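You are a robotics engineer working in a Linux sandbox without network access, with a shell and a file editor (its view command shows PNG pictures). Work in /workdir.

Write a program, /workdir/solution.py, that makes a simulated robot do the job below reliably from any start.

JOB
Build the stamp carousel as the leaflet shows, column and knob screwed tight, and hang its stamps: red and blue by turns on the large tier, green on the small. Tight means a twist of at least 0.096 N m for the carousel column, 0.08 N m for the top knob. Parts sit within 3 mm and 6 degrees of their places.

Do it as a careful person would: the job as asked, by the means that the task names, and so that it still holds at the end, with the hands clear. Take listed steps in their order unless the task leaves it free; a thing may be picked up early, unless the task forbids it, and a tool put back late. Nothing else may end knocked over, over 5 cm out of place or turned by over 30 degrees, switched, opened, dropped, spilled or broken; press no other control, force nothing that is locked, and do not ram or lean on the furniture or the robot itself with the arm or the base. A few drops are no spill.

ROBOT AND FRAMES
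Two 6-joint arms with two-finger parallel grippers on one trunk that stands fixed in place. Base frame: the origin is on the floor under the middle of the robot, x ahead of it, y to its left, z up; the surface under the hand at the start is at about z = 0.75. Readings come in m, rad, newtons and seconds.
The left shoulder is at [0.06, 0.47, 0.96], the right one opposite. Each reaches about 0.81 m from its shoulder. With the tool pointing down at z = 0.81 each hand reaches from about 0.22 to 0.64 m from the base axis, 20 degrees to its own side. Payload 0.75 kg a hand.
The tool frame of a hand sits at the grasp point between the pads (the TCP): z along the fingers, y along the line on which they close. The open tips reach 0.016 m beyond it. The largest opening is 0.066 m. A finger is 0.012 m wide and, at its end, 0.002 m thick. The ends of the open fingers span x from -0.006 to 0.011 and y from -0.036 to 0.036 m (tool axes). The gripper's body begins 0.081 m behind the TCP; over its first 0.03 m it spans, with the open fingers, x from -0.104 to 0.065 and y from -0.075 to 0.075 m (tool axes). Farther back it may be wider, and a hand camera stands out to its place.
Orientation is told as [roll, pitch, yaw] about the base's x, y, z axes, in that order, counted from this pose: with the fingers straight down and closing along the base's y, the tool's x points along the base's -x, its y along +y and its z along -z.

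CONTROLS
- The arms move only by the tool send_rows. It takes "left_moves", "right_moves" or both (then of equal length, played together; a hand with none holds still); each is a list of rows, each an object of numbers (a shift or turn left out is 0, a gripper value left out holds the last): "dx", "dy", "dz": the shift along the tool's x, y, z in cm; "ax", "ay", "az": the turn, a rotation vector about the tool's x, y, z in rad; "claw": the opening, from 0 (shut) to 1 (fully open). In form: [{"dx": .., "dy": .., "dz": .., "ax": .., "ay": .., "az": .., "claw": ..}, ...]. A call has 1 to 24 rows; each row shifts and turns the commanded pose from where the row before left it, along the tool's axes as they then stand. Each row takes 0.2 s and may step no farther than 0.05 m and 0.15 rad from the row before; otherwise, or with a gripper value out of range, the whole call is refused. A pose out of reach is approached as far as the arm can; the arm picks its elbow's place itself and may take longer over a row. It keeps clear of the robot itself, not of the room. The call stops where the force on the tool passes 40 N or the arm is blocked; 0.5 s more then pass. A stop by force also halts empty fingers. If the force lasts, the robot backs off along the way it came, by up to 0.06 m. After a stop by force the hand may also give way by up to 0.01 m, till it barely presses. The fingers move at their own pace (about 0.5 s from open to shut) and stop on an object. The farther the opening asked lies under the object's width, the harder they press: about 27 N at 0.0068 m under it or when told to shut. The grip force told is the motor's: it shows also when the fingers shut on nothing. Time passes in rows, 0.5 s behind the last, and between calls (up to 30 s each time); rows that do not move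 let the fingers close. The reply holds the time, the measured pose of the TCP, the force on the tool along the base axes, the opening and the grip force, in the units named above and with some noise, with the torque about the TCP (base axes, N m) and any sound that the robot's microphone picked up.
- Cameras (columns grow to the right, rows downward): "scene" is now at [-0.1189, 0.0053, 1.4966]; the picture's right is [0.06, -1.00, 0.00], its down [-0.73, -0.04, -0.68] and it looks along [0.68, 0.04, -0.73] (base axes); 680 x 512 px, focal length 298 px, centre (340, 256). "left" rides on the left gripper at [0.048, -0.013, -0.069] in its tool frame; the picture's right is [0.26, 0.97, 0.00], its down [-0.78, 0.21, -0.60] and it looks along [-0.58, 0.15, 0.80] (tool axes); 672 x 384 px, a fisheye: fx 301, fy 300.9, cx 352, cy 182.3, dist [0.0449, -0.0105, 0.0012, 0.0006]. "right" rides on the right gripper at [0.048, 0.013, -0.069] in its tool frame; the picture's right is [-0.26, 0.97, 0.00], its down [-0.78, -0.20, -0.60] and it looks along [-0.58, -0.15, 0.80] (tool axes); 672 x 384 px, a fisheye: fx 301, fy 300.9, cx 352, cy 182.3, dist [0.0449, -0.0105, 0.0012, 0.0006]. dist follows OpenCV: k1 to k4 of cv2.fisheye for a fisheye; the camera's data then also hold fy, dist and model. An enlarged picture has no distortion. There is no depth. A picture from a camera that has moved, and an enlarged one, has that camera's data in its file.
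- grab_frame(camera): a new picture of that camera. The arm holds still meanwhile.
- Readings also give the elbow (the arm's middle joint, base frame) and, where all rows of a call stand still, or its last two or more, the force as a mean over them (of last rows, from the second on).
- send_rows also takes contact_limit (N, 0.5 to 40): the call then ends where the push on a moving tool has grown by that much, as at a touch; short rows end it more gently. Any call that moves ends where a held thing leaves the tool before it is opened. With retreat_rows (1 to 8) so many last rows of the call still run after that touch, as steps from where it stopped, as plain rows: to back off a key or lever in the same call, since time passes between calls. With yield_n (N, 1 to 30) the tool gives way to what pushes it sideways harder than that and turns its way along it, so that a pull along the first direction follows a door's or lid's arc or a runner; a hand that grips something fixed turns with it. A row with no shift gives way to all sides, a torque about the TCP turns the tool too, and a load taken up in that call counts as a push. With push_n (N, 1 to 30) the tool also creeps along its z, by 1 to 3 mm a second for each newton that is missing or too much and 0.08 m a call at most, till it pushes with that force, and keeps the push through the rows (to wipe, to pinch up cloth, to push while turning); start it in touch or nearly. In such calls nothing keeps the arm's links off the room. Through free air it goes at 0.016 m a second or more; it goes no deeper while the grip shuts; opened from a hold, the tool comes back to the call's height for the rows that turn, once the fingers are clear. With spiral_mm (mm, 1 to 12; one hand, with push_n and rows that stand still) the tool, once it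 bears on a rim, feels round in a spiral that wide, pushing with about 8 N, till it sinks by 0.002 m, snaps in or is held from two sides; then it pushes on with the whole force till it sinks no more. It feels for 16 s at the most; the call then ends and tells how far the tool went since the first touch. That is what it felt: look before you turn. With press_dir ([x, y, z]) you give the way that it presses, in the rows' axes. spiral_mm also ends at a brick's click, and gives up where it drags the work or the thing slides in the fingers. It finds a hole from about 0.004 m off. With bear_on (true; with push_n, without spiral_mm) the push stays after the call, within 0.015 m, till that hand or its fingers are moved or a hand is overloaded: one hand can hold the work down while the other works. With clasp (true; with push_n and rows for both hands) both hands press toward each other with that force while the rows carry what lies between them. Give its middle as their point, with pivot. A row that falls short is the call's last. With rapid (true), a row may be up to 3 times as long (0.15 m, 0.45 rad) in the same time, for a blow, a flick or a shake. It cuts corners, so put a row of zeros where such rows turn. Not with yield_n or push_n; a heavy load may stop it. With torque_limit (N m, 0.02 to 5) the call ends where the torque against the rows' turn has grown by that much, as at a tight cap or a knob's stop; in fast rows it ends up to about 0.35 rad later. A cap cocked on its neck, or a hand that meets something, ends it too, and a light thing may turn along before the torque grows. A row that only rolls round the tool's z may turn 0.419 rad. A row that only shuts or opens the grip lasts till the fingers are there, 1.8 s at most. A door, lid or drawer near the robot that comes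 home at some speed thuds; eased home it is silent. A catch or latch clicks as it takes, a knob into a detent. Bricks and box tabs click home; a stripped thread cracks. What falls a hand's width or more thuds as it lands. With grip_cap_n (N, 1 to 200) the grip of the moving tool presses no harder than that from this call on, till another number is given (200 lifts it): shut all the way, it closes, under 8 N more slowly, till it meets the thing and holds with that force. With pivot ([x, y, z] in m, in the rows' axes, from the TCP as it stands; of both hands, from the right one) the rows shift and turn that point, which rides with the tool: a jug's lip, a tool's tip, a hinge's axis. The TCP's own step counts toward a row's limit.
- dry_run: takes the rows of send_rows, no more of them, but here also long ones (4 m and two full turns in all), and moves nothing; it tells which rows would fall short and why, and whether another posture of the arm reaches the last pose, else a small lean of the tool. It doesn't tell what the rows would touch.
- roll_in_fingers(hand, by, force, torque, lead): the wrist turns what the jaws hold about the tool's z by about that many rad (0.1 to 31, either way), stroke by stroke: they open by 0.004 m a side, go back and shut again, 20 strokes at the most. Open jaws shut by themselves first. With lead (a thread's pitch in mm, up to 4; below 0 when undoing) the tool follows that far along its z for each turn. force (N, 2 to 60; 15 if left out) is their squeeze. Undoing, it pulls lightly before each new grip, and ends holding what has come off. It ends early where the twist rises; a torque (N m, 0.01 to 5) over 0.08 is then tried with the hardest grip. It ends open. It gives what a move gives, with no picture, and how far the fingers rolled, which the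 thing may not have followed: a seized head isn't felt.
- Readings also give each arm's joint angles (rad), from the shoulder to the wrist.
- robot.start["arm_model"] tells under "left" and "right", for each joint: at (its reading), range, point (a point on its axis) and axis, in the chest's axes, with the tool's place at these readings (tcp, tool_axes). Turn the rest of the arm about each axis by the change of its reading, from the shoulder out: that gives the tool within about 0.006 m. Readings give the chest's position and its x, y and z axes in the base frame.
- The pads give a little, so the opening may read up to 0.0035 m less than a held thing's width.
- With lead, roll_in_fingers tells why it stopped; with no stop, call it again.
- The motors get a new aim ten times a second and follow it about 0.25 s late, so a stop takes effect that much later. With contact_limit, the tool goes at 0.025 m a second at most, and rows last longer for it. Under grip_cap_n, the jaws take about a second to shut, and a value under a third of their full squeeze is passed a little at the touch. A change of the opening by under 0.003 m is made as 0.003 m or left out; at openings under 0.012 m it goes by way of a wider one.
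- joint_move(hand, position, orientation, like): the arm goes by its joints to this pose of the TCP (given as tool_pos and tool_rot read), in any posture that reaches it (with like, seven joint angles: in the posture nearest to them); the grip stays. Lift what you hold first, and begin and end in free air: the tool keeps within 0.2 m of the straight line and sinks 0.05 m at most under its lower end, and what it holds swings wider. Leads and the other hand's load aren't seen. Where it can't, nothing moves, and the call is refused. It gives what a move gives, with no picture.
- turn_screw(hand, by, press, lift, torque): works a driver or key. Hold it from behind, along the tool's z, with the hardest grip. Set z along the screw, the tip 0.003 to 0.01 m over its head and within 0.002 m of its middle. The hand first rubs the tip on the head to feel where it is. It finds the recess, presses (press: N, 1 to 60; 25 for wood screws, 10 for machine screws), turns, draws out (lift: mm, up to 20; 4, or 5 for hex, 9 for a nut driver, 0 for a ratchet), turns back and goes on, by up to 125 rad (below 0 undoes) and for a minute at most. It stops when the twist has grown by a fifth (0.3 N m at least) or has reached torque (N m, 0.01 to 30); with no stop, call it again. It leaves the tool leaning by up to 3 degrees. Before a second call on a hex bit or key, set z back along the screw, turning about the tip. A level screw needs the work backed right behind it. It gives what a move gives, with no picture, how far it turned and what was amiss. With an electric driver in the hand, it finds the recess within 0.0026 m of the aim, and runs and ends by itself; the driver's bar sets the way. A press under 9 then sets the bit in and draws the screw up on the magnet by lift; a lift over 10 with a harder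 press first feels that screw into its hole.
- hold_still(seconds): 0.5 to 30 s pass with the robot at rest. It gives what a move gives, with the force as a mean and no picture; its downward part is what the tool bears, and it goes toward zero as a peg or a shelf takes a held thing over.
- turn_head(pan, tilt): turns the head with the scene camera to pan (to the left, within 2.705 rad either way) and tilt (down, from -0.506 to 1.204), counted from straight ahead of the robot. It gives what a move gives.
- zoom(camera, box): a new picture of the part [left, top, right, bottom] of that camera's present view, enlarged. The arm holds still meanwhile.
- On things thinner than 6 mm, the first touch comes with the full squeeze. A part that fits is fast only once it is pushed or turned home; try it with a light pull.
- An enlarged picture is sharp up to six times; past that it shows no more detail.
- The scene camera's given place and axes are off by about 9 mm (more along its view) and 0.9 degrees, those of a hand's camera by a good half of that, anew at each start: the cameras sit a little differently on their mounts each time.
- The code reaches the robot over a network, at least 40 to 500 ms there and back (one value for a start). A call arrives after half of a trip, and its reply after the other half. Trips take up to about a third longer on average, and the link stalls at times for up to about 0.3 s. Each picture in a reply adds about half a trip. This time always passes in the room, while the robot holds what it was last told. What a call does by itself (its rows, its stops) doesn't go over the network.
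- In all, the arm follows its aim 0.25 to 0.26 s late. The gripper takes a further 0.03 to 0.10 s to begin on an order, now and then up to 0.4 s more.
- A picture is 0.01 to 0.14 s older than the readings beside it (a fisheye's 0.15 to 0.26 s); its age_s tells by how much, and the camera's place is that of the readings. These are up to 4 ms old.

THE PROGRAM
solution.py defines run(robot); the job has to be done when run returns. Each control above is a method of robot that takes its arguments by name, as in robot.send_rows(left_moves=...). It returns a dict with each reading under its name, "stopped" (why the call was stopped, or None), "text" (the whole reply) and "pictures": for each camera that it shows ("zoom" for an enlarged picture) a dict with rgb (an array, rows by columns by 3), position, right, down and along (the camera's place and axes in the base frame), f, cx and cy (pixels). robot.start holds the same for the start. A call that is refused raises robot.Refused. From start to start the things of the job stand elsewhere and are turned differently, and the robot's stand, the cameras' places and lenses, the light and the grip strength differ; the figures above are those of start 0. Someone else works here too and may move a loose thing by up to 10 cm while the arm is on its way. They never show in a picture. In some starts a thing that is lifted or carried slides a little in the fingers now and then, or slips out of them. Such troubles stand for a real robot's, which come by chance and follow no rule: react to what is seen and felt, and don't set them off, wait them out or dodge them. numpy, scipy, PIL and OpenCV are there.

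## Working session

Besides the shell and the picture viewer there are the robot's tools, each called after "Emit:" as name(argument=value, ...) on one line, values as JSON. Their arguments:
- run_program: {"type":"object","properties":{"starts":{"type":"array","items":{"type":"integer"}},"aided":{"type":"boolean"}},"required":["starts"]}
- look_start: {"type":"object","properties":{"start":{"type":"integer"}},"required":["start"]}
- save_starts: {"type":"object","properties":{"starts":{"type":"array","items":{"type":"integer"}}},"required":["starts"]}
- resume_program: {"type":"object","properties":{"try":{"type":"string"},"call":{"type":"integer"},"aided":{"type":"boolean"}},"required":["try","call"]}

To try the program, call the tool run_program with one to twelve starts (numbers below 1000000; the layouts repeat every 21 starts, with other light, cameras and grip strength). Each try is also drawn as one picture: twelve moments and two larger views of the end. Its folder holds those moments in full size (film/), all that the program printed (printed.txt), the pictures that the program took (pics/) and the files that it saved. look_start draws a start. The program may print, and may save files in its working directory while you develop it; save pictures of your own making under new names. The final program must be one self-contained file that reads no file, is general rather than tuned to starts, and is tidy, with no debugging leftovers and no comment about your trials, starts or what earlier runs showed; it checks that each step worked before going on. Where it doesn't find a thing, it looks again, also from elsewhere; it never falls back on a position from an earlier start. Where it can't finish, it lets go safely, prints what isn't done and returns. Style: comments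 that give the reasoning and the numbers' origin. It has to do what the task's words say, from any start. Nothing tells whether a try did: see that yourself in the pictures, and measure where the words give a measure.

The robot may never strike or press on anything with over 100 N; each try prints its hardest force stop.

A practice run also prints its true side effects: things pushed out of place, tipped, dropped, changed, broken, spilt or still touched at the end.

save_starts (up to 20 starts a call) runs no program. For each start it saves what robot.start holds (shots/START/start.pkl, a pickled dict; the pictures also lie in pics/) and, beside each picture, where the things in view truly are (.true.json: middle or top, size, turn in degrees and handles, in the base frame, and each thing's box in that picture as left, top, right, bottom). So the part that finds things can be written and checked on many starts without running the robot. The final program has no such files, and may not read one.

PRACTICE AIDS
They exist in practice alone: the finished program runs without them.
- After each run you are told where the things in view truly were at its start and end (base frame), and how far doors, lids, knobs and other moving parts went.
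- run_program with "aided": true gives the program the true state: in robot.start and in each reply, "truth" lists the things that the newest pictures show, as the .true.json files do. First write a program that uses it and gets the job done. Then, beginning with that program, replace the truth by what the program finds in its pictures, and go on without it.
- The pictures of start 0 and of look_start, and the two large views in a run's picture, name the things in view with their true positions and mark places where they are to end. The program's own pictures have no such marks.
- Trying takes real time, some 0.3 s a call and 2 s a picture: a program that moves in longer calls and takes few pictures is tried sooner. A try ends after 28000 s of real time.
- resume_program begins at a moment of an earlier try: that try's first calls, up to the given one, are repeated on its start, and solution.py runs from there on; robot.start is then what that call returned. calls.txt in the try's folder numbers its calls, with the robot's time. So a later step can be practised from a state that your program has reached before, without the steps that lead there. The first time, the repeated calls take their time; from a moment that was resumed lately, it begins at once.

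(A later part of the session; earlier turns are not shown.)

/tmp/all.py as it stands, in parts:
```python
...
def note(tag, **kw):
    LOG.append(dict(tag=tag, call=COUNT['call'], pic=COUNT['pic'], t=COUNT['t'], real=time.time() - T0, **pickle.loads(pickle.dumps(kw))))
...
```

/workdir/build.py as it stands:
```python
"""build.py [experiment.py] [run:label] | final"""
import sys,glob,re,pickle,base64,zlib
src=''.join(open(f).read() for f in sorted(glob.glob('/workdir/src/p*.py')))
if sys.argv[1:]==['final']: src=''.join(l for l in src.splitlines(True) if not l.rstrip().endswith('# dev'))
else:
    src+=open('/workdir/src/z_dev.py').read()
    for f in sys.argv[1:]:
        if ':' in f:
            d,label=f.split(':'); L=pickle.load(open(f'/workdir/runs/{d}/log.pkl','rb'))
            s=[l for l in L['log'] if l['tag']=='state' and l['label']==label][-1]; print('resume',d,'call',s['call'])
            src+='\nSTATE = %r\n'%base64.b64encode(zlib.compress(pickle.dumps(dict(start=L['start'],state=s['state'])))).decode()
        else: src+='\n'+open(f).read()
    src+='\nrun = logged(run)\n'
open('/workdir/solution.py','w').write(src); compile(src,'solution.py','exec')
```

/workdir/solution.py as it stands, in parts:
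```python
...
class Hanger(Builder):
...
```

```bash
cd /workdir && cat src/p7_bench.py src/p6_arm.py
```

```text
# --------------------------------------------------------------------------------------
# The workplace: where the board and the parts are, and how an arm gets past them.
# --------------------------------------------------------------------------------------
PLATFORM = np.array([(-0.5, -0.7, 0.6), (0.18, 0.7, 0.833)])    # the robot's deck, base frame
PEGS = Rods(np.array([(110, y, 0, 110, y, 12, 3.5) for y in (250, 313)]) * MM)     # on the board
# Kept clear of: the leaflet, which leans back behind the rail, and the things further back.
BACKDROP = np.array([[(175, -260, -12), (900, 260, 70)], [(188, -260, 70), (900, 260, 150)],
                     [(203, -260, 150), (900, 260, 330)], [(190, -900, -12), (900, -260, 45)],
                     [(290, -900, -12), (900, 900, 450)]]) * MM
# The room that the finished carousel takes as it spins.
CAROUSEL = Rods(np.array([(0, 0, 0, 0, 0, 91, 88), (0, 0, 91, 0, 0, 160, 62),
                          (0, 0, 160, 0, 0, 190, 15)]) * MM)
LOOSE = spread(np.eye(3) * 0.015, np.eye(3) * 0.04)
SPECK = np.array([0.3 * MM] * 3 + [0.7e-3] * 3)     # no fit to the board is truly better than this


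class Part:
    def __init__(self, kind, T, score=1.0):
        self.kind, self.pose, self.score = kind, T, score
        # While it is held: the grip, and its pose in the tool frame as gripped and as last seen.
        self.grip = self.grasp = self.hold = None
        self.stamps = {}                        # on a tier, what hangs in which fork
        self.slack = kind.shape in (COLUMN, KNOB)       # whether it has yet to be screwed tight
        # For a hung stamp: how far out in its slot it was last seen, and the tries to push it home.
        self.out, self.tries = 0, 0

    @property
    def middle(self):
        return apply(self.pose, self.kind.middle)

    @property
    def upright(self):
        return self.pose[2, 2] > 0.9

    @property
    def solid(self):
        return self.kind.shape.solid.at(self.pose)


class Spot(Part):
    """A part as imagined somewhere, at a time when the carousel is finished."""


class Bench:
    def __init__(self, robot):
        self.robot = robot
        self.arms = [Arm(robot, "left"), Arm(robot, "right")]
        self.loose, self.stack = [], []         # the parts that lie about, and those on the base
        self.base = np.eye(4)                   # the robot's base frame in the world
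        self.stand = np.eye(4)                  # the pose of the carousel's base
        self.unseen = -1                        # the height up to which unknown things may stand
        self.lens = robot.start["pictures"]["scene"]

    @property
    def fitted(self):
        return self.stack + [stamp for part in self.stack for stamp in part.stamps.values()]

    # ---- the scene camera

    def scene(self, points=None):
        """A view from the scene camera; given points, enlarged to the box round them."""
        if points is None:
            reply = self.robot.grab_frame(camera="scene")
        else:
            whole = View(self.lens, self.base @ told_camera(self.lens))
            pixels = whole.pixels(points)
            half = np.clip(np.ptp(pixels, axis=0) / 2, 40, whole.size / 2)
            middle = np.clip((pixels.min(0) + pixels.max(0)) / 2, half, whole.size - half)
            reply = self.robot.zoom(camera="scene", box=np.r_[middle - half, middle + half].tolist())
        picture, = reply["pictures"].values()
        view = View(picture, self.base @ told_camera(picture))
        note("look", arm="scene", camera=view.camera)  # dev
        return view

    def mask_deck(self, view, margin):
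        deck = box_points(PLATFORM[0] * [0, 1, 0] + [0, 0, 0.82], PLATFORM[1] + margin * EX, 2)
        view.cover(apply(self.base, deck)[None], 1)

    def overview(self, margin):
        """Three enlarged pictures that cover the searched squares and a standing column."""
        views = [self.scene(box_points((-0.18, y - 0.19, -0.012), (0.19, y + 0.19, top), 1))
                 for y, top in ((0.28, 0.1), (-0.04, 0.07), (-0.37, 0.06))]
        for view in views:
            self.mask_deck(view, margin)
        return views

    def find_board(self):
        """Takes the board's frame for the world's."""
        self.base = np.eye(4)
        view = self.scene()
        self.mask_deck(view, 0.02)
        guess = pose(t=(0.42, 0.05, 0.762))     # the table's 0.75 and the board's thickness
        twists = grid((SHIFT_X, 0.008, 24), (SHIFT_Y, 0.008, 40), (TURN_Z, 0.04, 6))
        support = np.concatenate([scan(BOARD, guess, view, some, 0.008)
                                  for some in np.array_split(twists, 12)])
        fit = max((align(BOARD, moved(guess, twists[k]), [view], LOOSE, 0.02)
                   for k in peaks(support, twists[:, :2], 0.03, 5)), key=merit)
        self.rebase(fit.pose)
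        fit = align(BOARD, np.eye(4), self.overview(0.02), LOOSE, 0.008)
        note("board", score=fit.score, base=inv(fit.pose) @ self.base)  # dev
        if fit.score < 0.7:
            raise Trouble("the board with the base isn't to be seen")
        self.rebase(fit.pose)

    def follow_board(self, views):
        """The board is loose. If it has been shifted, the world frame goes with it."""
        flat = spread([0.015 * EX, 0.015 * EY], [0.03 * EZ])
        still = align(BOARD, np.eye(4), views, flat, 3 * MM)
        rough = locate(BOARD, np.eye(4), views[1], flat, np.zeros(3))
        fit = align(BOARD, rough.pose, views, flat, 8 * MM)
        fit = fit if fit.score > still.score + 0.05 else still
        note("say", text=f"board {fit.score:.2f} at {(twist_between(np.eye(4), fit.pose) * 1e3).round(1)[[0, 1, 5]]}")  # dev
        if fit.score > 0.6 and norm(apply(fit.pose, BOARD_BOX) - BOARD_BOX).max() > 3 * MM:
            self.rebase(fit.pose)
            for view in views:
                view.camera = inv(fit.pose) @ view.camera

    def rebase(self, board):
        self.base = inv(board) @ self.base
        for arm in self.arms:
            arm.model.base, arm.model.sightings = self.base, []

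    # ---- keeping clear

    def obstacles(self, *but):
        stands = [(*arm.chain.shoulder[:2], 0.8, *arm.chain.shoulder[:2], 1.0, 0.075)
                  for arm in self.arms]
        parts = [part.solid for part in self.loose + self.fitted if part not in but]
        if any(isinstance(part, Spot) for part in but):
            parts.append(CAROUSEL.at(self.stand))
        return Rods.join([BASE.solid.at(self.stand), PEGS, Rods(stands).at(self.base)] + parts)

    def room(self, points, obstacles):
        """How far each point is from the things that stand up from the board and the table."""
        gaps = [box_distance(points, box) for box in (RAIL, *BACKDROP)]
        gaps.append(points[..., 2] - self.unseen)
        gaps.append(box_distance(apply(inv(self.base), points), PLATFORM))
        gaps.append(obstacles.near(points, 0.06).distance(points))
        return np.min(gaps, axis=0)

    @staticmethod
    def height(points):
        """How far each point is from the board and the table."""
        return np.minimum(box_distance(points, BOARD_BOX), points[..., 2] - BOARD_BOX[0, 2])

    def clearance(self, arm, q, gap, obstacles, load=Rods([])):
        """For each set of angles, the least room round the arm and its load (tool frame). Over the
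        board and the table, whose height is well known, 2 mm count as much as 10 mm elsewhere."""
        tools, joints = arm.model.tool(q), arm.model.joints(q)
        own = np.vstack([HAND, finger_points(gap), *load.corners(6), *load.spines(4)])
        links = np.hstack([np.linspace(joints[:, 0], joints[:, 1], 8, axis=1),
                           apply(tools, np.array([(0, 0, -0.17)]))])
        # A thin rod would pass between these points, so its own are tried against the solids.
        thin = Rods(obstacles.rows[(obstacles.radius < 5 * MM) & (obstacles.length > 0.05)])
        rod = np.vstack([*thin.spines(12), thin.rows[:, 3:6] + 10 * MM * thin.axis])
        least = []
        for T, link in zip(tools, links):
            points, local = apply(T, own), apply(inv(T), rod)
            body = np.r_[box_distance(local[:, None], HAND_BOXES.swapaxes(0, 1)).ravel(),
                         load.distance(local), 1]
            least.append(min(self.room(points, obstacles).min(), 5 * self.height(points).min(),
                             self.room(link, obstacles).min() - 0.035, body.min() - 2 * MM))
        return np.array(least)

    def travel(self, arm, goal, obstacles, gap=None, load=Rods([]), margin=0.012):
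        """To a pose in free air: up, across and down; the way across may bow to either side. A
        load goes as low as there is room, so that it has not far to fall if it slips out. An
        empty hand stays over the height of a stamp, in case one has been moved."""
        start = arm.tool
        width = arm.gap if gap is None else max(gap, arm.gap)

        def room(path):
            return self.clearance(arm, path, width, obstacles, load).min()

        ends = [room(arm.model.angles(T)[None]) for T in (start, goal)]
        aside = unit(np.cross(goal[:3, 3] - start[:3, 3], EZ))
        lowest = max(min(start[2, 3], goal[2, 3]), -1 if len(load.rows) else STAMP.height + 0.025)
        # The sizes of the hand and the parts are taken generously, so in the end no room will do.
        for wanted, tightest in ((margin, margin), (margin / 3, margin / 3), (margin / 3, -MM)):
            for level in lowest + np.arange(0, 0.3, 0.02):
                up, down = (self.way_up(arm, T, level, room, min(end, tightest) - 2 * MM)
                            for T, end in zip((start, goal), ends))
                if not (up and down):
                    break
                first, last = up[-1][-1], down[-1][-1]
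                middle = (first + last) / 2
                share = np.linspace(0, 1, int(np.abs(last - first).max() / 0.025) + 6)[:, None]
                for bow in (0, 0.05, -0.05, 0.11, -0.11):
                    bulge = arm.model.angles(shifted(arm.model.tool(middle), bow * aside)) - middle
                    across = first + share * (last - first) + 4 * share * (1 - share) * bulge
                    if arm.model.ease(across).min() > min(0, arm.model.ease(first)) - 0.01 and (
                            room(across) > np.clip(room(across[[0, -1]]) - MM, 0, wanted - 2 * MM)):
                        legs = [*up, across, *[leg[::-1] for leg in down[::-1]]]
                        legs = [leg for leg in legs if np.ptp(leg, axis=0).max() > 1e-6] or [across]
                        arm.follow(*[(leg, FAST) for leg in legs], gap=gap)
                        return arm.trim()
        raise Trouble(f"the {arm.name} arm finds no way")

    def way_up(self, arm, T, level, room, least):
        """Legs of angles from T up to a level, with the least room asked for. From under a tier, the
        first leg leads out to one side or back. Where the arm's reach ends, the shoulder alone lifts
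        the hand, at a lever of about 0.65 m."""
        out = unit((T - self.stand)[:3, 3] * [1, 1, 0])
        along, back = np.cross(EZ, out), -T[:3, 2]
        for by in (0 * out, 0.015 * out, 0.035 * out, 0.07 * back, 0.07 * out,
                   0.03 * along, -0.03 * along):
            side = shifted(T, by)
            away = arm.line(T, side)
            if by.any() and arm.model.ease(away).min() <= 0:
                continue
            rise = self.reached(arm, arm.line(side, shifted(side, max(level - side[2, 3], 0) * EZ)))
            legs = [away, rise]
            lacking = level - arm.model.tool(rise[-1])[2, 3]
            if lacking > 0.01:
                legs.append(np.linspace(rise[-1], rise[-1] - [0, lacking / 0.65, 0, 0, 0, 0], 12))
            if room(np.vstack(legs)) >= least:
                return legs
        return []

    @staticmethod
    def reached(arm, path):
        """As much of a path of angles as the arm can be steered along."""
        return path[np.minimum.accumulate(np.r_[True, arm.model.ease(path[1:]) > 0])]

    def withdraw(self, arm):
        """Draws the open hand straight away from what it has held, till it has room."""
        start, obstacles = arm.tool, self.obstacles()
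        x, _, z = start[:3, :3].T
        best = -np.inf, None
        for way in (EZ, -z, unit(EZ - z), unit(x * [1, 1, 0]), unit(-x * [1, 1, 0])):
            path = self.reached(arm, arm.line(start, shifted(start, 0.14 * way)))
            rooms = self.clearance(arm, path, arm.gap, obstacles)
            last = np.minimum(rooms, 0.014).argmax()
            worth = min(rooms[last], 0.014) + 5 * (rooms[:last + 1].min() - rooms[0]) - 1e-4 * last
            best = max(best, (worth, path[:last + 1]), key=lambda found: found[0])
        if len(best[1]) > 1:
            arm.follow((best[1], 2 * SLOW))

    @staticmethod
    def parking(arm):
        """Beside the arm's own shoulder, out of the scene camera's way (base frame)."""
        return pose(tool_axes(arm.side * 0.5, 0), arm.chain.shoulder + (0.17, arm.side * 0.17, 0.12))

    def park(self, arm):
        self.travel(arm, self.base @ self.parking(arm), self.obstacles(), margin=0.025)

    # ---- calibrating an arm

    def viewpoints(self, arm, count):
        """Poses well clear of everything from which the hand camera sees the mat between the
        fingers, as unlike one another in their joint angles as can be."""
        shoulder = apply(self.base, arm.chain.shoulder)
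        places = [np.array([x, arm.side * y, z]) for x in (-0.13, -0.06, 0.01)
                  for y in (-0.06, 0.03, 0.12, 0.21, 0.3) for z in (0.15, 0.21, 0.27)]
        poses = np.array([pose(tool_axes(bearing(place - shoulder) + yaw, lean), place)
                          for place in places for yaw in (-1.3, -0.65, 0, 0.65, 1.3)
                          for lean in (-0.15, 0.2, 0.55)])
        q = arm.model.angles(poses)
        q = q[arm.model.ease(q) > 0.12]
        view = View(arm.lens, arm.model.mount())
        arm.mask_fingers(view, np.eye(4))
        mat = box_points((-0.075, -0.075, 0), (0.075, 0.075, 0), 0.03)
        q = q[view.frames(view.pixels(apply(inv(arm.model.tool(q)), mat))).mean(1) > 0.7]
        q = q[self.clearance(arm, q, OPEN, self.obstacles()) > 0.05]
        chosen = [arm.model.tool(q)[:, 2, 3].argmax()]
        while len(chosen) < count:
            chosen.append(norm((q[:, None] - q[chosen]) * [2, 2, 2, 1, 1, 1]).min(1).argmax())
        return q[chosen]

    @staticmethod
    def sight_fingers(arm, view):
        """Measures where the fingertips are before the hand camera."""
        fingers = finger_shape(arm.gap)
        freedom = spread(np.eye(3) * 6 * MM)
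        twists = grid(*[(way, 2 * MM, 6) for way in (SHIFT_X, SHIFT_Y, SHIFT_Z)])
        support = scan(fingers, arm.tool, view, twists, 2 * MM)
        fit = max((align(fingers, moved(arm.tool, twists[k]), [view], freedom, 2 * MM)
                   for k in peaks(support, twists, 4 * MM, 4)), key=merit)
        show("fingers", view, fingers, fit)  # dev
        if fit.score > 0.6:
            arm.model.tips_seen.append(apply(inv(view.camera) @ fit.pose, ArmModel.TIPS))
        return fit.pose

    def sight_board(self, arm):
        """Measures the hand camera's pose by the board's edges and refits the arm's model."""
        view = arm.look()
        arm.mask_fingers(view, self.sight_fingers(arm, view))
        starts = [np.zeros(6)]
        if len(arm.model.sightings) < 4:        # until then it may be off by 7 degrees
            twists = grid(*[(way, 0.016, 8) for way in (TURN_X, TURN_Y, TURN_Z)])
            support = scan(BOARD, np.eye(4), view, twists, 0.016 * norm(view.eye), view.eye)
            starts += list(twists[peaks(support, twists, 0.035, 4)])
        fit = max((align(BOARD, moved(np.eye(4), twist, view.eye), [view], LOOSE,
                         0.05 * norm(view.eye), view.eye) for twist in starts),
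                  key=lambda fit: fit.score * np.sqrt(fit.seen))
        show("board", view, BOARD, fit)  # dev
        if fit.score > 0.6 and arm.model.tips_seen:
            doubt = LOOSE @ inv(fit.information) @ LOOSE.T + np.diag(SPECK ** 2)
            arm.model.sightings.append((arm.q, inv(fit.pose) @ view.camera,
                                        inv(np.linalg.cholesky(doubt))))
            return arm.model.fit()
        return np.zeros(0)

    def calibrate(self, arm):
        agreeing = 0
        for q in self.viewpoints(arm, 16):
            if self.clearance(arm, q[None], OPEN, self.obstacles())[0] > 0.03:
                self.travel(arm, arm.model.tool(q), self.obstacles(), margin=0.04)
                misses = self.sight_board(arm)
                agreeing = max(agreeing, (misses < 2.5).sum())
                note("calibration", arm=arm.name, misses=misses, errors=arm.model.errors)  # dev
            if agreeing >= 9:
                arm.calibrated = True
                return
        raise Trouble(f"the {arm.name} hand camera doesn't make out the board")


# --------------------------------------------------------------------------------------
# Moving an arm. The joints are soft, so a command a few mm beyond a touch presses with a few
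# newtons, and the readings tell whether the hand got there.
# --------------------------------------------------------------------------------------
OPEN = 0.066
FAST, SLOW = 0.032, 0.008       # m a row, in free air and near things
# Friction holds each joint within a band round its command (rad; the shoulder's is per metre of
# reach), and shoulder and elbow sag by an angle for each metre of lever (rad/m).
FRICTION = np.array([2.3, 27, 7.5, 3.7, 4, 3]) * 1e-3
SAG = np.array([0, 53, 27, 0, 0, 0]) * 1e-3


class Trouble(Exception):
    """A step that can't be done as things stand."""


class Rethink(Trouble):
    """A step has to be planned anew, but it is known where everything is."""


# The hand behind the fingers, as boxes in the tool frame: rail, housing and two cameras.
HAND_BOXES = np.array([((-26, -76, -115), (26, 76, -81)), ((-30, -40, -160), (30, 40, -115)),
                       ((-112, -24, -155), (-45, 24, -93)), ((26, -32, -115), (68, 32, -64))]) * MM
HAND = np.vstack([box_points(low, high, 17 * MM) for low, high in HAND_BOXES])
FINGER_SLICES = np.array([np.interp(-np.array([16, 10, 3, -5, -13, -21, -33, -45, -57, -69]) * MM,
                                    -FINGER[:, 0], column) for column in FINGER.T]).T


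def finger_points(gap):
    corners = finger_corners(gap, FINGER_SLICES)
    return np.linspace(corners, np.roll(corners, 1, axis=2), 3, endpoint=False).reshape(-1, 3)


class Arm:
    def __init__(self, robot, name):
        self.robot, self.name = robot, name
        self.side = 1 if name == "left" else -1
        self.chain = Chain(robot.start["arm_model"][name], np.array(robot.start["chest position"]))
        self.take(robot.start)
        self.lens = robot.start["pictures"][name]
        mount = inv(self.chain.tool(self.q)) @ told_camera(self.lens)
        self.model = ArmModel(self.chain, np.eye(4), mount)
        self.aim = self.q                       # the angles that the rows so far add up to
        self.calibrated = False

    def take(self, reply):
        self.reply = reply
        axes = Rotation.from_euler("xyz", reply[self.name + "_tool_rot"]).as_matrix() @ TOOL_DOWN
        self.q = self.chain.angles(pose(axes, reply[self.name + "_tool_pos"]))
        self.gap = reply[self.name + "_finger_gap"]

    @property
    def tool(self):
        return self.model.tool(self.q)

    def body(self):
        """Forearm and hand as a few cylinders, for what they hide from the scene camera."""
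        elbow, wrist, _ = self.model.joints(self.q)
        hand = Rods(np.array([(0, 0, 16, 0, 0, -20, 20), (0, 0, -20, 0, 0, -170, 42),
                              (0, -76, -98, 0, 76, -98, 30), (-112, 0, -125, -30, 0, -125, 36),
                              (30, 0, -90, 68, 0, -90, 38)]) * MM)
        return Rods.join([hand.at(self.tool), Rods([*elbow, *wrist, 0.04])])

    def levers(self, q):
        """How far the arm's weight acts from shoulder and elbow; 1 for the other joints."""
        elbow, wrist, tcp = (self.chain.links(q)[1] - self.chain.shoulder) @ heading(q[0])
        hand = 0.6 * wrist + 0.4 * tcp
        return np.array([1, 0.35 * elbow + 0.65 * hand, hand - elbow, 1, 1, 1])

    def friction(self, q):
        reach = norm((self.chain.links(q)[1][1] - self.chain.shoulder)[:2])
        return FRICTION * [1, reach + 0.05, 1, 1, 1, 1]

    def borne(self, q):
        """The command that holds the arm at these angles against its weight."""
        return q - SAG * self.levers(q)

    def anchor(self, T):
        """Goes by the joints to a pose in the base frame, which also makes the command known."""
        rpy = Rotation.from_matrix(T[:3, :3] @ TOOL_DOWN).as_euler("xyz")
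        self.take(self.robot.joint_move(hand=self.name, position=T[:3, 3].tolist(),
                                        orientation=rpy.tolist(),
                                        like=list(self.reply[self.name + "_joint angles"])))
        self.aim = self.chain.angles(T)

    def rows(self, aims):
        rows = []
        for aim in aims:
            step = twist_between(self.chain.tool(self.aim), self.chain.tool(aim))
            parts = int(max(norm(step[:3]) / 0.046, norm(step[3:]) / 0.14)) + 1
            poses = self.chain.tool(np.linspace(self.aim, aim, parts + 1))
            for D in inv(poses[:-1]) @ poses[1:]:
                values = np.r_[100 * D[:3, 3], rotvec(D[:3, :3])].tolist()
                rows.append(dict(zip(("dx", "dy", "dz", "ax", "ay", "az"), values)))
            self.aim = aim
        return rows

    def send(self, rows, **options):
        for first in range(0, len(rows), 24):
            moves = {self.name + "_moves": rows[first:first + 24]}
            self.take(self.robot.send_rows(**moves, **options))
            note("sent", arm=self.name, aim=self.aim, q=self.q)  # dev
            if self.reply["stopped"] or "out of reach" in self.reply["text"]:
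                self.aim = self.borne(self.q)
                return False
        return True

    def timed(self, path, pace):
        """A path of angles as one goal a row, so that the hand goes at that pace."""
        poses = self.chain.tool(path)
        steps = np.maximum(norm(np.diff(poses[:, :3, 3], axis=0)) / pace,
                           norm(np.diff(poses[:, :3, :3], axis=0).reshape(-1, 9)) / (5 * pace))
        clock = np.r_[0, np.cumsum(steps + 1e-6)]
        ticks = np.linspace(0, clock[-1], int(clock[-1]) + 2)[1:]
        return np.array([np.interp(ticks, clock, angle) for angle in path.T]).T

    def follow(self, *legs, gap=None, keep_pushing=False):
        """Goes along legs of (path, pace). The command leads each moving joint by its friction,
        rests at each corner, and at last falls back so that the joints don't creep on."""
        aims = []
        for path, pace in legs:
            goals = self.timed(path, pace)
            speeds = np.diff(np.vstack([path[:1], goals]), axis=0)
            lead = self.friction(goals[-1]) * np.tanh(speeds / 1e-3)
            aims += [self.borne(goal) + ahead for goal, ahead in zip(goals, lead)]
            aims.append(aims[-1])
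        rows = self.rows(aims + [aims[-1]] + [self.borne(path[-1])] * (not keep_pushing))
        if gap is not None:
            rows[0]["claw"] = gap / OPEN
        if not self.send(rows):
            raise Trouble(f"the {self.name} arm was stopped on its way")
        return self.reply

    def line(self, start, end):
        """The angles along a straight move."""
        twist = twist_between(start, end)
        shares = np.linspace(0, 1, int(max(norm(twist[:3]) / 0.008, norm(twist[3:]) / 0.05)) + 2)
        return self.model.angles(np.array([moved(start, share * twist) for share in shares]))

    def move(self, *poses, pace=SLOW, gap=None):
        """Straight moves through these poses."""
        paths = [self.line(a, b) for a, b in zip((self.tool, *poses), poses)]
        if min(self.model.ease(path).min() for path in paths) < -0.05:
            raise Trouble(f"the {self.name} arm doesn't reach")
        self.follow(*[(path, pace) for path in paths], gap=gap)

    def miss(self, T):
        """From the fingertips to where they would be at T."""
        return apply(T, ArmModel.TIPS) - apply(self.tool, ArmModel.TIPS)

    def trim(self):
        """After a move through free air. Rows only add to the command, so small errors mount up;
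        where the arm came to rest tells what the command is, but for a millimetre of friction."""
        self.aim = self.aim + 0.5 * (self.borne(self.q) - self.aim)

    def settle(self, T, aside=1.0 * MM, upright=1.5 * MM):
        """In free air: moves again till the fingertips are that close to T, for the joints come
        unstuck in jumps of a millimetre or so."""
        for _ in range(6):
            miss = self.miss(T)
            note("settle", arm=self.name, miss=miss, n=_)  # dev
            self.trim()
            if norm(miss[:2]) < aside and abs(miss[2]) < upright:
                break
            self.move(T)

    def grip(self, gap, force=200):
        """Opens the fingers to gap, or with 0 shuts them, no harder than force."""
        self.send([{"claw": gap / OPEN}] + [{"dx": 0.0}] * 2, grip_cap_n=force)

    def look(self):
        reply = self.robot.grab_frame(camera=self.name)
        picture, = reply["pictures"].values()
        self.q = self.chain.angles(told_camera(picture) @ inv(self.model.told_mount))
        view = View(picture, self.model.camera(self.q))
        note("look", arm=self.name, camera=view.camera, tool=self.tool, q=self.q, gap=self.gap)  # dev
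        return view

    def mask_fingers(self, view, tool):
        corners = finger_corners(self.gap, FINGER_SLICES)
        slabs = np.concatenate([corners[:, :-1], corners[:, 1:]], axis=2).reshape(-1, 8, 3)
        view.covered[:] = 0
        view.cover(apply(tool, slabs), 2)
```

```bash
cd /workdir && cat /tmp/pa9.txt; cat > dev/x10.py <<'E'
# exercise push_home: three stamps are deliberately left short of their seats
_insert = Hanger.insert
def insert(self, arm, stamp, tier, angle, start):
    global WAY_IN
    keep = WAY_IN
    if len(self.fitted) in (8, 13, 17):
        WAY_IN = keep + np.array([(0, 0, 0), (.006, 0, 0), (.006, 0, 0)]); note("say", text="LEFT SHORT on purpose")
    try: _insert(self, arm, stamp, tier, angle, start)
    finally: WAY_IN = keep
Hanger.insert = insert
E
python3 build.py dev/x10.py && python3 -m pyflakes solution.py 2>/dev/null | head; cp -r src dev/src_027
```

```text
(no output)
```

```bash
cd /workdir && for i in $(seq 50); do [ -s /tmp/pa9.txt ] && break; sleep 10; done; cat /tmp/pa9.txt; pgrep -af plan_all
```

```text
9 1680s 643 calls cpu 143:  [relocating knob to [ 85. 210.  11.] tilt 1.0 with left lean 0.63 at 15 cost 4.2 later 2.5] col:l-0(1.8) 64s, [turning column with left lean -0.00 angle 3.14 cost 1.36] 201s, bus:l20(2.3) 42s, lar:l30(1.9) 38s, sle:l10(1.2) 39s, sma:l10(1.0) 35s, bus:l-0(1.3) 35s, kno:l-0(2.1) 37s, [turning knob with left lean 0.52 angle 2.62 cost 1.51] 411s, red:r20(1.2) 46s, red:r20(1.2) pr 74s, red:r20(1.3) pl 85s, red:r50(1.5) pl 88s, blu:r20(1.2) 39s, blu:l30(1.2) 42s, blu:r20(1.3) [relocating green stamp to [  65. -250.   33.] tilt 1.0 with right lean 0.52 at 56 cost 1.2 later 1.3] 27s, blu:r20(1.3) 41s, blu:r20(1.3) pl 101s, gre:r20(1.1) 39s, gre:r20(1.1) 38s, gre:r30(1.2) pr 72s, gre:r30(1.2) pr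 64s, pr 20s
```

Emit:
run_program(starts=[56,60,63,72,75,65])

```text
start 56: the program ran to its end; ended at 2627 s after 1008 calls; force stops 0; side effects: none; picture: runs/027_start56/film.png
truly, at the start (base frame, m): brass bush middle [0.546, 0.18, 0.767], turned 51.0 degrees; brass bush middle [0.39, 0.315, 0.767], turned -90.0 degrees; spacer sleeve middle [0.577, 0.558, 0.775], turned 76.0 degrees; large tier middle [0.401, 0.45, 0.771], turned -68.0 degrees; small tier middle [0.511, 0.338, 0.77], turned -45.0 degrees; red round stamp middle [0.409, 0.0, 0.795], turned -90.0 degrees; blue round stamp middle [0.311, 0.057, 0.795], turned 115.0 degrees; red round stamp middle [0.464, -0.068, 0.795], turned 56.0 degrees; blue round stamp middle [0.409, -0.116, 0.795], turned -90.0 degrees; red round stamp middle [0.31, -0.127, 0.795], turned 164.0 degrees; blue round stamp middle [0.52, -0.001, 0.795], turned -37.0 degrees; red round stamp middle [0.343, 0.0, 0.795], turned -90.0 degrees; blue round stamp middle [0.409, -0.058, 0.795], turned -90.0 degrees; green round stamp middle [0.475, 0.058, 0.795], turned -90.0 degrees; green round stamp middle [0.357, -0.066, 0.795], turned 127.0 degrees; green round stamp middle [0.428, -0.179, 0.783], turned -90.0 degrees
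truly, at the end (base frame, m): brass bush middle [0.427, 0.203, 0.923], turned 159.0 degrees; spacer sleeve middle [0.427, 0.203, 0.876], turned 171.0 degrees; large tier middle [0.427, 0.203, 0.841], turned 148.0 degrees; small tier middle [0.427, 0.203, 0.909], turned -77.0 degrees; red round stamp middle [0.411, 0.272, 0.821], turned 178.0 degrees; blue round stamp middle [0.465, 0.262, 0.821], turned -22.0 degrees; red round stamp middle [0.359, 0.188, 0.821], turned -41.0 degrees; blue round stamp middle [0.39, 0.144, 0.821], turned -18.0 degrees; red round stamp middle [0.495, 0.217, 0.821], turned 20.0 degrees; blue round stamp middle [0.487, 0.166, 0.821], turned 81.0 degrees; red round stamp middle [0.442, 0.135, 0.821], turned -12.0 degrees; blue round stamp middle [0.367, 0.241, 0.821], turned -124.0 degrees; green round stamp middle [0.384, 0.193, 0.89], turned -32.0 degrees; green round stamp middle [0.436, 0.16, 0.89], turned -59.0 degrees; green round stamp middle [0.416, 0.246, 0.89], turned -137.0 degrees; green round stamp middle [0.469, 0.212, 0.89], turned 175.0 degrees
Mishap: the bush isn't where it was.
Mishap: the left arm was stopped on its way.
Mishap: the right arm doesn't reach.
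The carousel is built and hung.

start 60: the program ran to its end; ended at 2193 s after 922 calls; force stops 0; side effects: none; picture: runs/027_start60/film.png
truly, at the start (base frame, m): brass bush middle [0.237, 0.168, 0.767], turned -90.0 degrees; brass bush middle [0.29, 0.165, 0.767], turned -90.0 degrees; spacer sleeve middle [0.464, 0.305, 0.787], turned 148.0 degrees; large tier middle [0.301, 0.3, 0.771], turned -68.0 degrees; small tier middle [0.411, 0.188, 0.77], turned -45.0 degrees; red round stamp middle [0.309, -0.15, 0.795], turned -90.0 degrees; blue round stamp middle [0.259, -0.093, 0.795], turned -3.0 degrees; red round stamp middle [0.375, -0.208, 0.795], turned -90.0 degrees; blue round stamp middle [0.346, -0.36, 0.783], turned 103.0 degrees; red round stamp middle [0.285, -0.318, 0.783], turned 69.0 degrees; blue round stamp middle [0.393, -0.164, 0.795], turned 145.0 degrees; red round stamp middle [0.243, -0.15, 0.795], turned -90.0 degrees; blue round stamp middle [0.309, -0.208, 0.795], turned -90.0 degrees; green round stamp middle [0.375, -0.092, 0.795], turned -90.0 degrees; green round stamp middle [0.252, -0.242, 0.795], turned -101.0 degrees; green round stamp middle [0.404, -0.273, 0.795], turned -62.0 degrees
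truly, at the end (base frame, m): brass bush middle [0.324, 0.053, 0.923], turned 173.0 degrees; spacer sleeve middle [0.325, 0.053, 0.876], turned -178.0 degrees; large tier middle [0.325, 0.054, 0.841], turned -74.0 degrees; small tier middle [0.324, 0.053, 0.909], turned -165.0 degrees; red round stamp middle [0.258, 0.035, 0.821], turned -149.0 degrees; blue round stamp middle [0.387, 0.019, 0.821], turned -169.0 degrees; red round stamp middle [0.343, -0.014, 0.821], turned -80.0 degrees; blue round stamp middle [0.29, -0.007, 0.821], turned 16.0 degrees; red round stamp middle [0.393, 0.073, 0.821], turned 162.0 degrees; blue round stamp middle [0.359, 0.114, 0.821], turned -96.0 degrees; red round stamp middle [0.305, 0.12, 0.821], turned -59.0 degrees; blue round stamp middle [0.262, 0.088, 0.821], turned 108.0 degrees; green round stamp middle [0.312, 0.096, 0.89], turned 58.0 degrees; green round stamp middle [0.337, 0.012, 0.89], turned -120.0 degrees; green round stamp middle [0.282, 0.043, 0.89], turned -151.0 degrees; green round stamp middle [0.366, 0.065, 0.89], turned 17.0 degrees
The carousel is built and hung.

start 63: the program ran to its end; ended at 2580 s after 1006 calls; force stops 0; side effects: none; picture: runs/027_start63/film.png
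truly, at the start (base frame, m): brass bush middle [0.319, 0.189, 0.767], turned -79.0 degrees; brass bush middle [0.39, 0.265, 0.767], turned -90.0 degrees; spacer sleeve middle [0.54, 0.4, 0.787], turned -90.0 degrees; large tier middle [0.401, 0.4, 0.771], turned -68.0 degrees; small tier middle [0.511, 0.288, 0.77], turned -45.0 degrees; red round stamp middle [0.409, -0.05, 0.795], turned -90.0 degrees; blue round stamp middle [0.361, 0.005, 0.795], turned 112.0 degrees; red round stamp middle [0.455, -0.097, 0.795], turned 135.0 degrees; blue round stamp middle [0.395, -0.181, 0.795], turned -170.0 degrees; red round stamp middle [0.351, -0.253, 0.783], turned 72.0 degrees; blue round stamp middle [0.511, -0.067, 0.795], turned -142.0 degrees; red round stamp middle [0.343, -0.05, 0.795], turned -90.0 degrees; blue round stamp middle [0.406, -0.124, 0.795], turned -92.0 degrees; green round stamp middle [0.475, 0.008, 0.795], turned -90.0 degrees; green round stamp middle [0.343, -0.108, 0.795], turned -90.0 degrees; green round stamp middle [0.501, -0.255, 0.762], turned 5.0 degrees
truly, at the end (base frame, m): brass bush middle [0.426, 0.151, 0.923], turned -24.0 degrees; spacer sleeve middle [0.426, 0.151, 0.876], turned -164.0 degrees; large tier middle [0.426, 0.151, 0.841], turned -119.0 degrees; small tier middle [0.426, 0.151, 0.909], turned -164.0 degrees; red round stamp middle [0.444, 0.084, 0.821], turned -117.0 degrees; blue round stamp middle [0.46, 0.211, 0.821], turned -37.0 degrees; red round stamp middle [0.407, 0.218, 0.821], turned 74.0 degrees; blue round stamp middle [0.391, 0.091, 0.821], turned 117.0 degrees; red round stamp middle [0.493, 0.169, 0.821], turned 137.0 degrees; blue round stamp middle [0.487, 0.117, 0.821], turned -76.0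 degrees; red round stamp middle [0.358, 0.133, 0.821], turned 152.0 degrees; blue round stamp middle [0.365, 0.185, 0.821], turned 119.0 degrees; green round stamp middle [0.384, 0.14, 0.89], turned -90.0 degrees; green round stamp middle [0.467, 0.164, 0.89], turned -178.0 degrees; green round stamp middle [0.438, 0.109, 0.89], turned 161.0 degrees; green round stamp middle [0.414, 0.194, 0.89], turned 58.0 degrees
Mishap: the bush isn't where it was.
The carousel is built and hung.

start 72: the program ran to its end; ended at 2395 s after 961 calls; force stops 0; side effects: none; picture: runs/027_start72/film.png
truly, at the start (base frame, m): brass bush middle [0.337, 0.168, 0.767], turned -90.0 degrees; brass bush middle [0.39, 0.165, 0.767], turned -90.0 degrees; spacer sleeve middle [0.579, 0.436, 0.775], turned 155.0 degrees; large tier middle [0.401, 0.3, 0.771], turned -67.0 degrees; small tier middle [0.511, 0.188, 0.77], turned -45.0 degrees; red round stamp middle [0.409, -0.15, 0.795], turned -90.0 degrees; blue round stamp middle [0.343, -0.092, 0.795], turned -90.0 degrees; red round stamp middle [0.458, -0.208, 0.795], turned -101.0 degrees; blue round stamp middle [0.44, -0.274, 0.795], turned 84.0 degrees; red round stamp middle [0.379, -0.349, 0.762], turned -178.0 degrees; blue round stamp middle [0.513, -0.15, 0.795], turned -53.0 degrees; red round stamp middle [0.329, -0.146, 0.795], turned 46.0 degrees; blue round stamp middle [0.409, -0.208, 0.795], turned -90.0 degrees; green round stamp middle [0.469, -0.066, 0.795], turned -90.0 degrees; green round stamp middle [0.374, -0.256, 0.795], turned 172.0 degrees; green round stamp middle [0.523, -0.326, 0.783], turned -146.0 degrees
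truly, at the end (base frame, m): brass bush middle [0.43, 0.05, 0.923], turned 112.0 degrees; large tier middle [0.43, 0.05, 0.841], turned -85.0 degrees; small tier middle [0.43, 0.051, 0.909], turned 96.0 degrees; red round stamp middle [0.36, 0.045, 0.821], turned -74.0 degrees; blue round stamp middle [0.483, 0.005, 0.821], turned 99.0 degrees; red round stamp middle [0.436, -0.019, 0.821], turned 21.0 degrees; blue round stamp middle [0.385, -0.003, 0.821], turned 179.0 degrees; red round stamp middle [0.424, 0.12, 0.821], turned 88.0 degrees; blue round stamp middle [0.476, 0.103, 0.821], turned 170.0 degrees; red round stamp middle [0.5, 0.057, 0.821], turned -114.0 degrees; blue round stamp middle [0.377, 0.096, 0.821], turned -103.0 degrees; green round stamp middle [0.424, 0.094, 0.89], turned 176.0 degrees; green round stamp middle [0.435, 0.007, 0.89], turned -51.0 degrees; green round stamp middle [0.386, 0.047, 0.89], turned -102.0 degrees; green round stamp middle [0.473, 0.055, 0.89], turned -54.0 degrees; carousel column middle [0.43, 0.05, 0.862], turned -67.0 degrees
The carousel is built and hung.

start 75: the program ran to its end; ended at 3488 s after 1189 calls; force stops 0; side effects: none; picture: runs/027_start75/film.png
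truly, at the start (base frame, m): brass bush middle [0.433, 0.115, 0.767], turned 84.0 degrees; brass bush middle [0.29, 0.215, 0.767], turned -90.0 degrees; large tier middle [0.301, 0.35, 0.771], turned -68.0 degrees; small tier middle [0.411, 0.238, 0.77], turned -45.0 degrees; red round stamp middle [0.309, -0.1, 0.795], turned -90.0 degrees; blue round stamp middle [0.243, -0.042, 0.795], turned -90.0 degrees; red round stamp middle [0.36, -0.168, 0.795], turned -23.0 degrees; blue round stamp middle [0.345, -0.295, 0.762], turned 179.0 degrees; red round stamp middle [0.219, -0.236, 0.795], turned -77.0 degrees; blue round stamp middle [0.375, -0.1, 0.795], turned -90.0 degrees; red round stamp middle [0.261, -0.114, 0.795], turned 176.0 degrees; blue round stamp middle [0.311, -0.145, 0.795], turned 106.0 degrees; green round stamp middle [0.375, -0.042, 0.795], turned -90.0 degrees; green round stamp middle [0.254, -0.189, 0.795], turned -17.0 degrees; green round stamp middle [0.412, -0.21, 0.795], turned -12.0 degrees; green round stamp middle [0.286, -0.031, 0.795], turned 174.0 degrees
truly, at the end (base frame, m): brass bush middle [0.331, 0.102, 0.923], turned -42.0 degrees; spacer sleeve middle [0.331, 0.102, 0.876], turned -25.0 degrees; large tier middle [0.331, 0.103, 0.841], turned -18.0 degrees; small tier middle [0.331, 0.103, 0.909], turned -62.0 degrees; red round stamp middle [0.299, 0.165, 0.821], turned -97.0 degrees; blue round stamp middle [0.31, 0.036, 0.821], turned -179.0 degrees; red round stamp middle [0.363, 0.041, 0.821], turned 137.0 degrees; blue round stamp middle [0.264, 0.123, 0.821], turned -154.0 degrees; red round stamp middle [0.393, 0.134, 0.821], turned -40.0 degrees; blue round stamp middle [0.353, 0.17, 0.821], turned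 158.0 degrees; red round stamp middle [0.269, 0.072, 0.821], turned -151.0 degrees; blue round stamp middle [0.399, 0.082, 0.821], turned -63.0 degrees; green round stamp middle [0.31, 0.141, 0.89], turned 178.0 degrees; green round stamp middle [0.352, 0.065, 0.89], turned 137.0 degrees; green round stamp middle [0.369, 0.123, 0.89], turned -118.0 degrees; green round stamp middle [0.292, 0.082, 0.89], turned -165.0 degrees
Mishap: the large tier doesn't go over the rod.
Mishap: the large tier doesn't go over the rod.
Mishap: the large tier doesn't go over the rod.
Mishap: the large tier doesn't go over the rod.
Mishap: the left arm was stopped on its way.
Mishap: the blue stamp isn't where it was.
Mishap: the blue stamp can't be got at.
Mishap: the blue stamp can't be got at.
Mishap: the blue stamp had to be pushed out.
The carousel is built and hung.

start 65: the program ran to its end; ended at 2302 s after 972 calls; force stops 2, the hardest at 46 N; side effects: none; picture: runs/027_start65/film.png
truly, at the start (base frame, m): brass bush middle [0.294, 0.278, 0.759], turned 92.0 degrees; brass bush middle [0.39, 0.315, 0.767], turned -90.0 degrees; spacer sleeve middle [0.538, 0.589, 0.775], turned 88.0 degrees; large tier middle [0.401, 0.45, 0.771], turned -68.0 degrees; small tier middle [0.511, 0.338, 0.77], turned -45.0 degrees; red round stamp middle [0.409, 0.0, 0.795], turned -90.0 degrees; blue round stamp middle [0.32, 0.044, 0.795], turned 136.0 degrees; red round stamp middle [0.504, -0.068, 0.795], turned -115.0 degrees; blue round stamp middle [0.443, -0.167, 0.783], turned -119.0 degrees; red round stamp middle [0.322, -0.102, 0.795], turned -90.0 degrees; blue round stamp middle [0.475, 0.0, 0.795], turned -90.0 degrees; red round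 stamp middle [0.348, -0.007, 0.795], turned 17.0 degrees; blue round stamp middle [0.432, -0.085, 0.795], turned 176.0 degrees; green round stamp middle [0.512, 0.048, 0.795], turned -136.0 degrees; green round stamp middle [0.311, -0.058, 0.795], turned 155.0 degrees; green round stamp middle [0.518, -0.125, 0.795], turned -159.0 degrees
truly, at the end (base frame, m): brass bush middle [0.425, 0.201, 0.923], turned 77.0 degrees; spacer sleeve middle [0.426, 0.201, 0.876], turned 61.0 degrees; large tier middle [0.426, 0.201, 0.841], turned -77.0 degrees; small tier middle [0.426, 0.202, 0.909], turned -165.0 degrees; red round stamp middle [0.41, 0.269, 0.821], turned -123.0 degrees; blue round stamp middle [0.462, 0.261, 0.821], turned 57.0 degrees; red round stamp middle [0.441, 0.134, 0.821], turned -30.0 degrees; blue round stamp middle [0.389, 0.141, 0.821], turned -24.0 degrees; red round stamp middle [0.494, 0.216, 0.821], turned 139.0 degrees; blue round stamp middle [0.367, 0.239, 0.821], turned -134.0 degrees; red round stamp middle [0.358, 0.186, 0.821], turned 45.0 degrees; blue round stamp middle [0.487, 0.164, 0.821], turned 87.0 degrees; green round stamp middle [0.415, 0.244, 0.89], turned 135.0 degrees; green round stamp middle [0.469, 0.212, 0.89], turned 56.0 degrees; green round stamp middle [0.383, 0.191, 0.89], turned -108.0 degrees; green round stamp middle [0.437, 0.159, 0.89], turned -43.0 degrees
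Mishap: the bush isn't where it was.
Mishap: the left arm was stopped on its way.
Mishap: the left arm was stopped on its way.
The carousel is built and hung.
```

```bash
cd /workdir; cat dev/t026.py | head -40; cat dev/q1.py; cat dev/r.py
```

```text
import numpy as np
# centre, then red,blue alternating x4, then greens
D={
20:((.434,.205),[(.423,.276),(.49,.164),(.502,.217),(.377,.246),(.445,.137),(.392,.149),(.364,.194),(.476,.262),(.426,.249),(.439,.161),(.39,.2),(.477,.211)]),
2122:((.428,.052),[(.446,-.016),(.489,.018),(.361,.034),(.394,-.008),(.41,.119),(.369,.088),(.496,.069),(.463,.113),(.471,.064),(.386,.042),(.441,.01),(.417,.094)]),
4204:((.378,.151),[(.4,.085),(.316,.185),(.312,.13),(.347,.089),(.357,.218),(.411,.213),(.444,.173),(.44,.12),(.336,.136),(.419,.164),(.392,.108),(.363,.192)]),
6306:((.427,.101),[(.445,.033),(.463,.162),(.36,.084),(.392,.041),(.495,.119),(.487,.066),(.411,.169),(.368,.137),(.416,.144),(.385,.09),(.438,.059),(.47,.112)]),
8411:((.421,.156),[(.491,.169),(.46,.214),(.352,.142),(.382,.098),(.408,.225),(.362,.195),(.435,.088),(.479,.118),(.409,.199),(.463,.166),(.43,.113),(.376,.146)]),
10514:((.423,.198),[(.405,.267),(.459,.259),(.352,.18),(.387,.137),(.491,.214),(.483,.162),(.439,.13),(.361,.235),(.466,.208),(.432,.155),(.381,.187),(.413,.24)]),
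12615:((.424,.052),[(.43,-.018),(.38,-.002),(.354,.045),(.477,.008),(.417,.121),(.467,.107),(.493,.059),(.37,.097),(.418,.096),(.429,.009),(.38,.048)]),
14717:((.421,.199),[(.352,.183),(.459,.26),(.404,.267),(.385,.14),(.439,.132),(.36,.237),(.489,.217),(.481,.163),(.464,.208),(.413,.243),(.431,.156),(.378,.19)]),
18900:((.433,.149),[(.424,.218),(.475,.206),(.442,.08),(.39,.093),(.504,.157),(.489,.107),(.363,.139),(.377,.19),(.389,.142),(.427,.192),(.438,.105),(.475,.154)]),
21010:((.382,.202),[(.399,.135),(.441,.164),(.314,.186),(.345,.143),(.449,.219),(.323,.24),(.365,.27),(.42,.262),(.427,.211),(.391,.159),(.34,.191),(.372,.244)]),
23102:((.418,.208),[(.489,.219),(.46,.263),(.406,.276),(.377,.151),(.349,.197),(.362,.249),(.429,.138),(.473,.165),(.412,.251),(.462,.213),(.375,.201),(.423,.164)])}
def report(D):
  for s,(c,P) in D.items():
    P=np.array(P)*1e3; c=np.array(c)*1e3
    R=np.r_[[70]*8,[44]*(len(P)-8)]
    for _ in range(5):
        d=P-c; r=np.linalg.norm(d,axis=1); e=r-R; w=1/(1+(e/1.)**2)
        c=c+np.linalg.lstsq(d/r[:,None]*w[:,None],e*w,rcond=None)[0]
    ang=np.degrees(np.arctan2(d[:,1],d[:,0]))
    red=np.angle(np.exp(4j*np.radians(ang[0:8:2])).mean())/4; gr=np.angle(np.exp(4j*np.radians(ang[8:])).mean())/4; bl=np.angle(np.exp(4j*np.radians(ang[1:8:2])).mean())/4
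    w=lambda x:(np.degrees(x)+45)%90-45
    print(s,'out',e.round(1),'green-red %.1f blue-red %.1f'%(w(gr-red),w(bl-red)))
if __name__=='__main__': report(D)
exec(open('/workdir/dev/lib.py').read())
np.set_printoptions(precision=1,suppress=True,linewidth=220)
for s in sorted(glob.glob(f'runs/{sys.argv[1]}_start*')):
    L=load(s)
    outs=[l['text'][4:] for l in L['log'] if l['tag']=='say' and l['text'].startswith('out ')]
    print(s,'out',' '.join(outs))
    for l in L['log']:
        if l['tag']=='say' and l['text'].startswith('TROUBLE'): print('   ',l['call'],l['text'][:200])
        if l['tag']=='call' and (l['reply'].get('stopped') or 'out of reach' in l['reply'].get('text','')):
            print('   ',l['call'],l['name'],l['reply'].get('stopped'),[x for x in l['reply']['text'].split('\n') if not x.startswith(('t:','left_','right_','chest','head pan'))])
"""r.py RUN [first last]: summary of a run's log + montage of shown fits in /tmp/a.png"""
exec(open('/workdir/dev/lib.py').read())
L=load(sys.argv[1]); c0=int(sys.argv[2]) if len(sys.argv)>2 else 0; c1=int(sys.argv[3]) if len(sys.argv)>3 else 10**6
np.set_printoptions(precision=1,suppress=True,linewidth=220)
idx=[]
for l in L['log']:
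    if not c0<=l['call']<=c1: continue
    if l['tag']=='sink' and l['radius']<.002 and l['miss'][2]>-.003 and 'V' not in os.environ: continue
    t=l['tag']; h=f"c{l['call']} t{l['t']:.0f}"
    if t=='fit' and l['what'] not in('board','fingers'): idx.append(l['n'])
    if t in('resting','held'):
        k=KINDS[l['name'].replace(' SLID','')]; g=k.grip*EZ
        print(h,t,l['name'],f"{l['score']:.2f} {l['seen']:.2f}",'grip',apply(l['now'],g)*1e3,'d',(apply(l['now'],g)-apply(l['was'],g))*1e3,'rot',np.degrees(twist_between(l['was'],l['now'])[3:]))
    elif t=='stack': print(h,t,f"{l['score']:.2f} {l['seen']:.2f}",l['now'][:3,3]*1e3)
    elif t=='gripped': print(h,t,l['name'],f"gap {l['gap']*1e3:.1f}",'miss',l['miss']*1e3)
    elif t=='where': print(h,l['what'],l['p'],'tilt',np.degrees(l['axis'][:2]),'f',np.array(l['f']),'tq',l['tq'],f"gap {l['gap']*1e3:.1f}",l['stopped'] or '',' | '.join(x for x in l['text'].split('\n') if not x.startswith(('t:','left_','right_','chest','head pan','left joints','right joints'))))
    elif t=='sink': print(h,f"sink {l['drop']*1e3:.0f} r{l['radius']*1e3:.1f}",l['miss']*1e3)
    elif t=='plan': print(h,'plan',l['name'],l['arm'],f"{l['cost']:.1f}",'' if l['hold'] is None else f"lean {np.degrees(np.arctan2(-l['hold'][0,2],-l['hold'][2,2])):.0f}")
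    elif t=='state': print(h,'STATE',l['label'])
    elif t=='crash': print(h,l['text'][-90:].strip())
    elif t=='say': print(h,l['text'])
idx=idx[-24:]
if idx: shown(L,idx,cols=min(4,len(idx)) if len(idx)<=12 else 6,scale=1 if len(idx)<=12 else 0.75)
```

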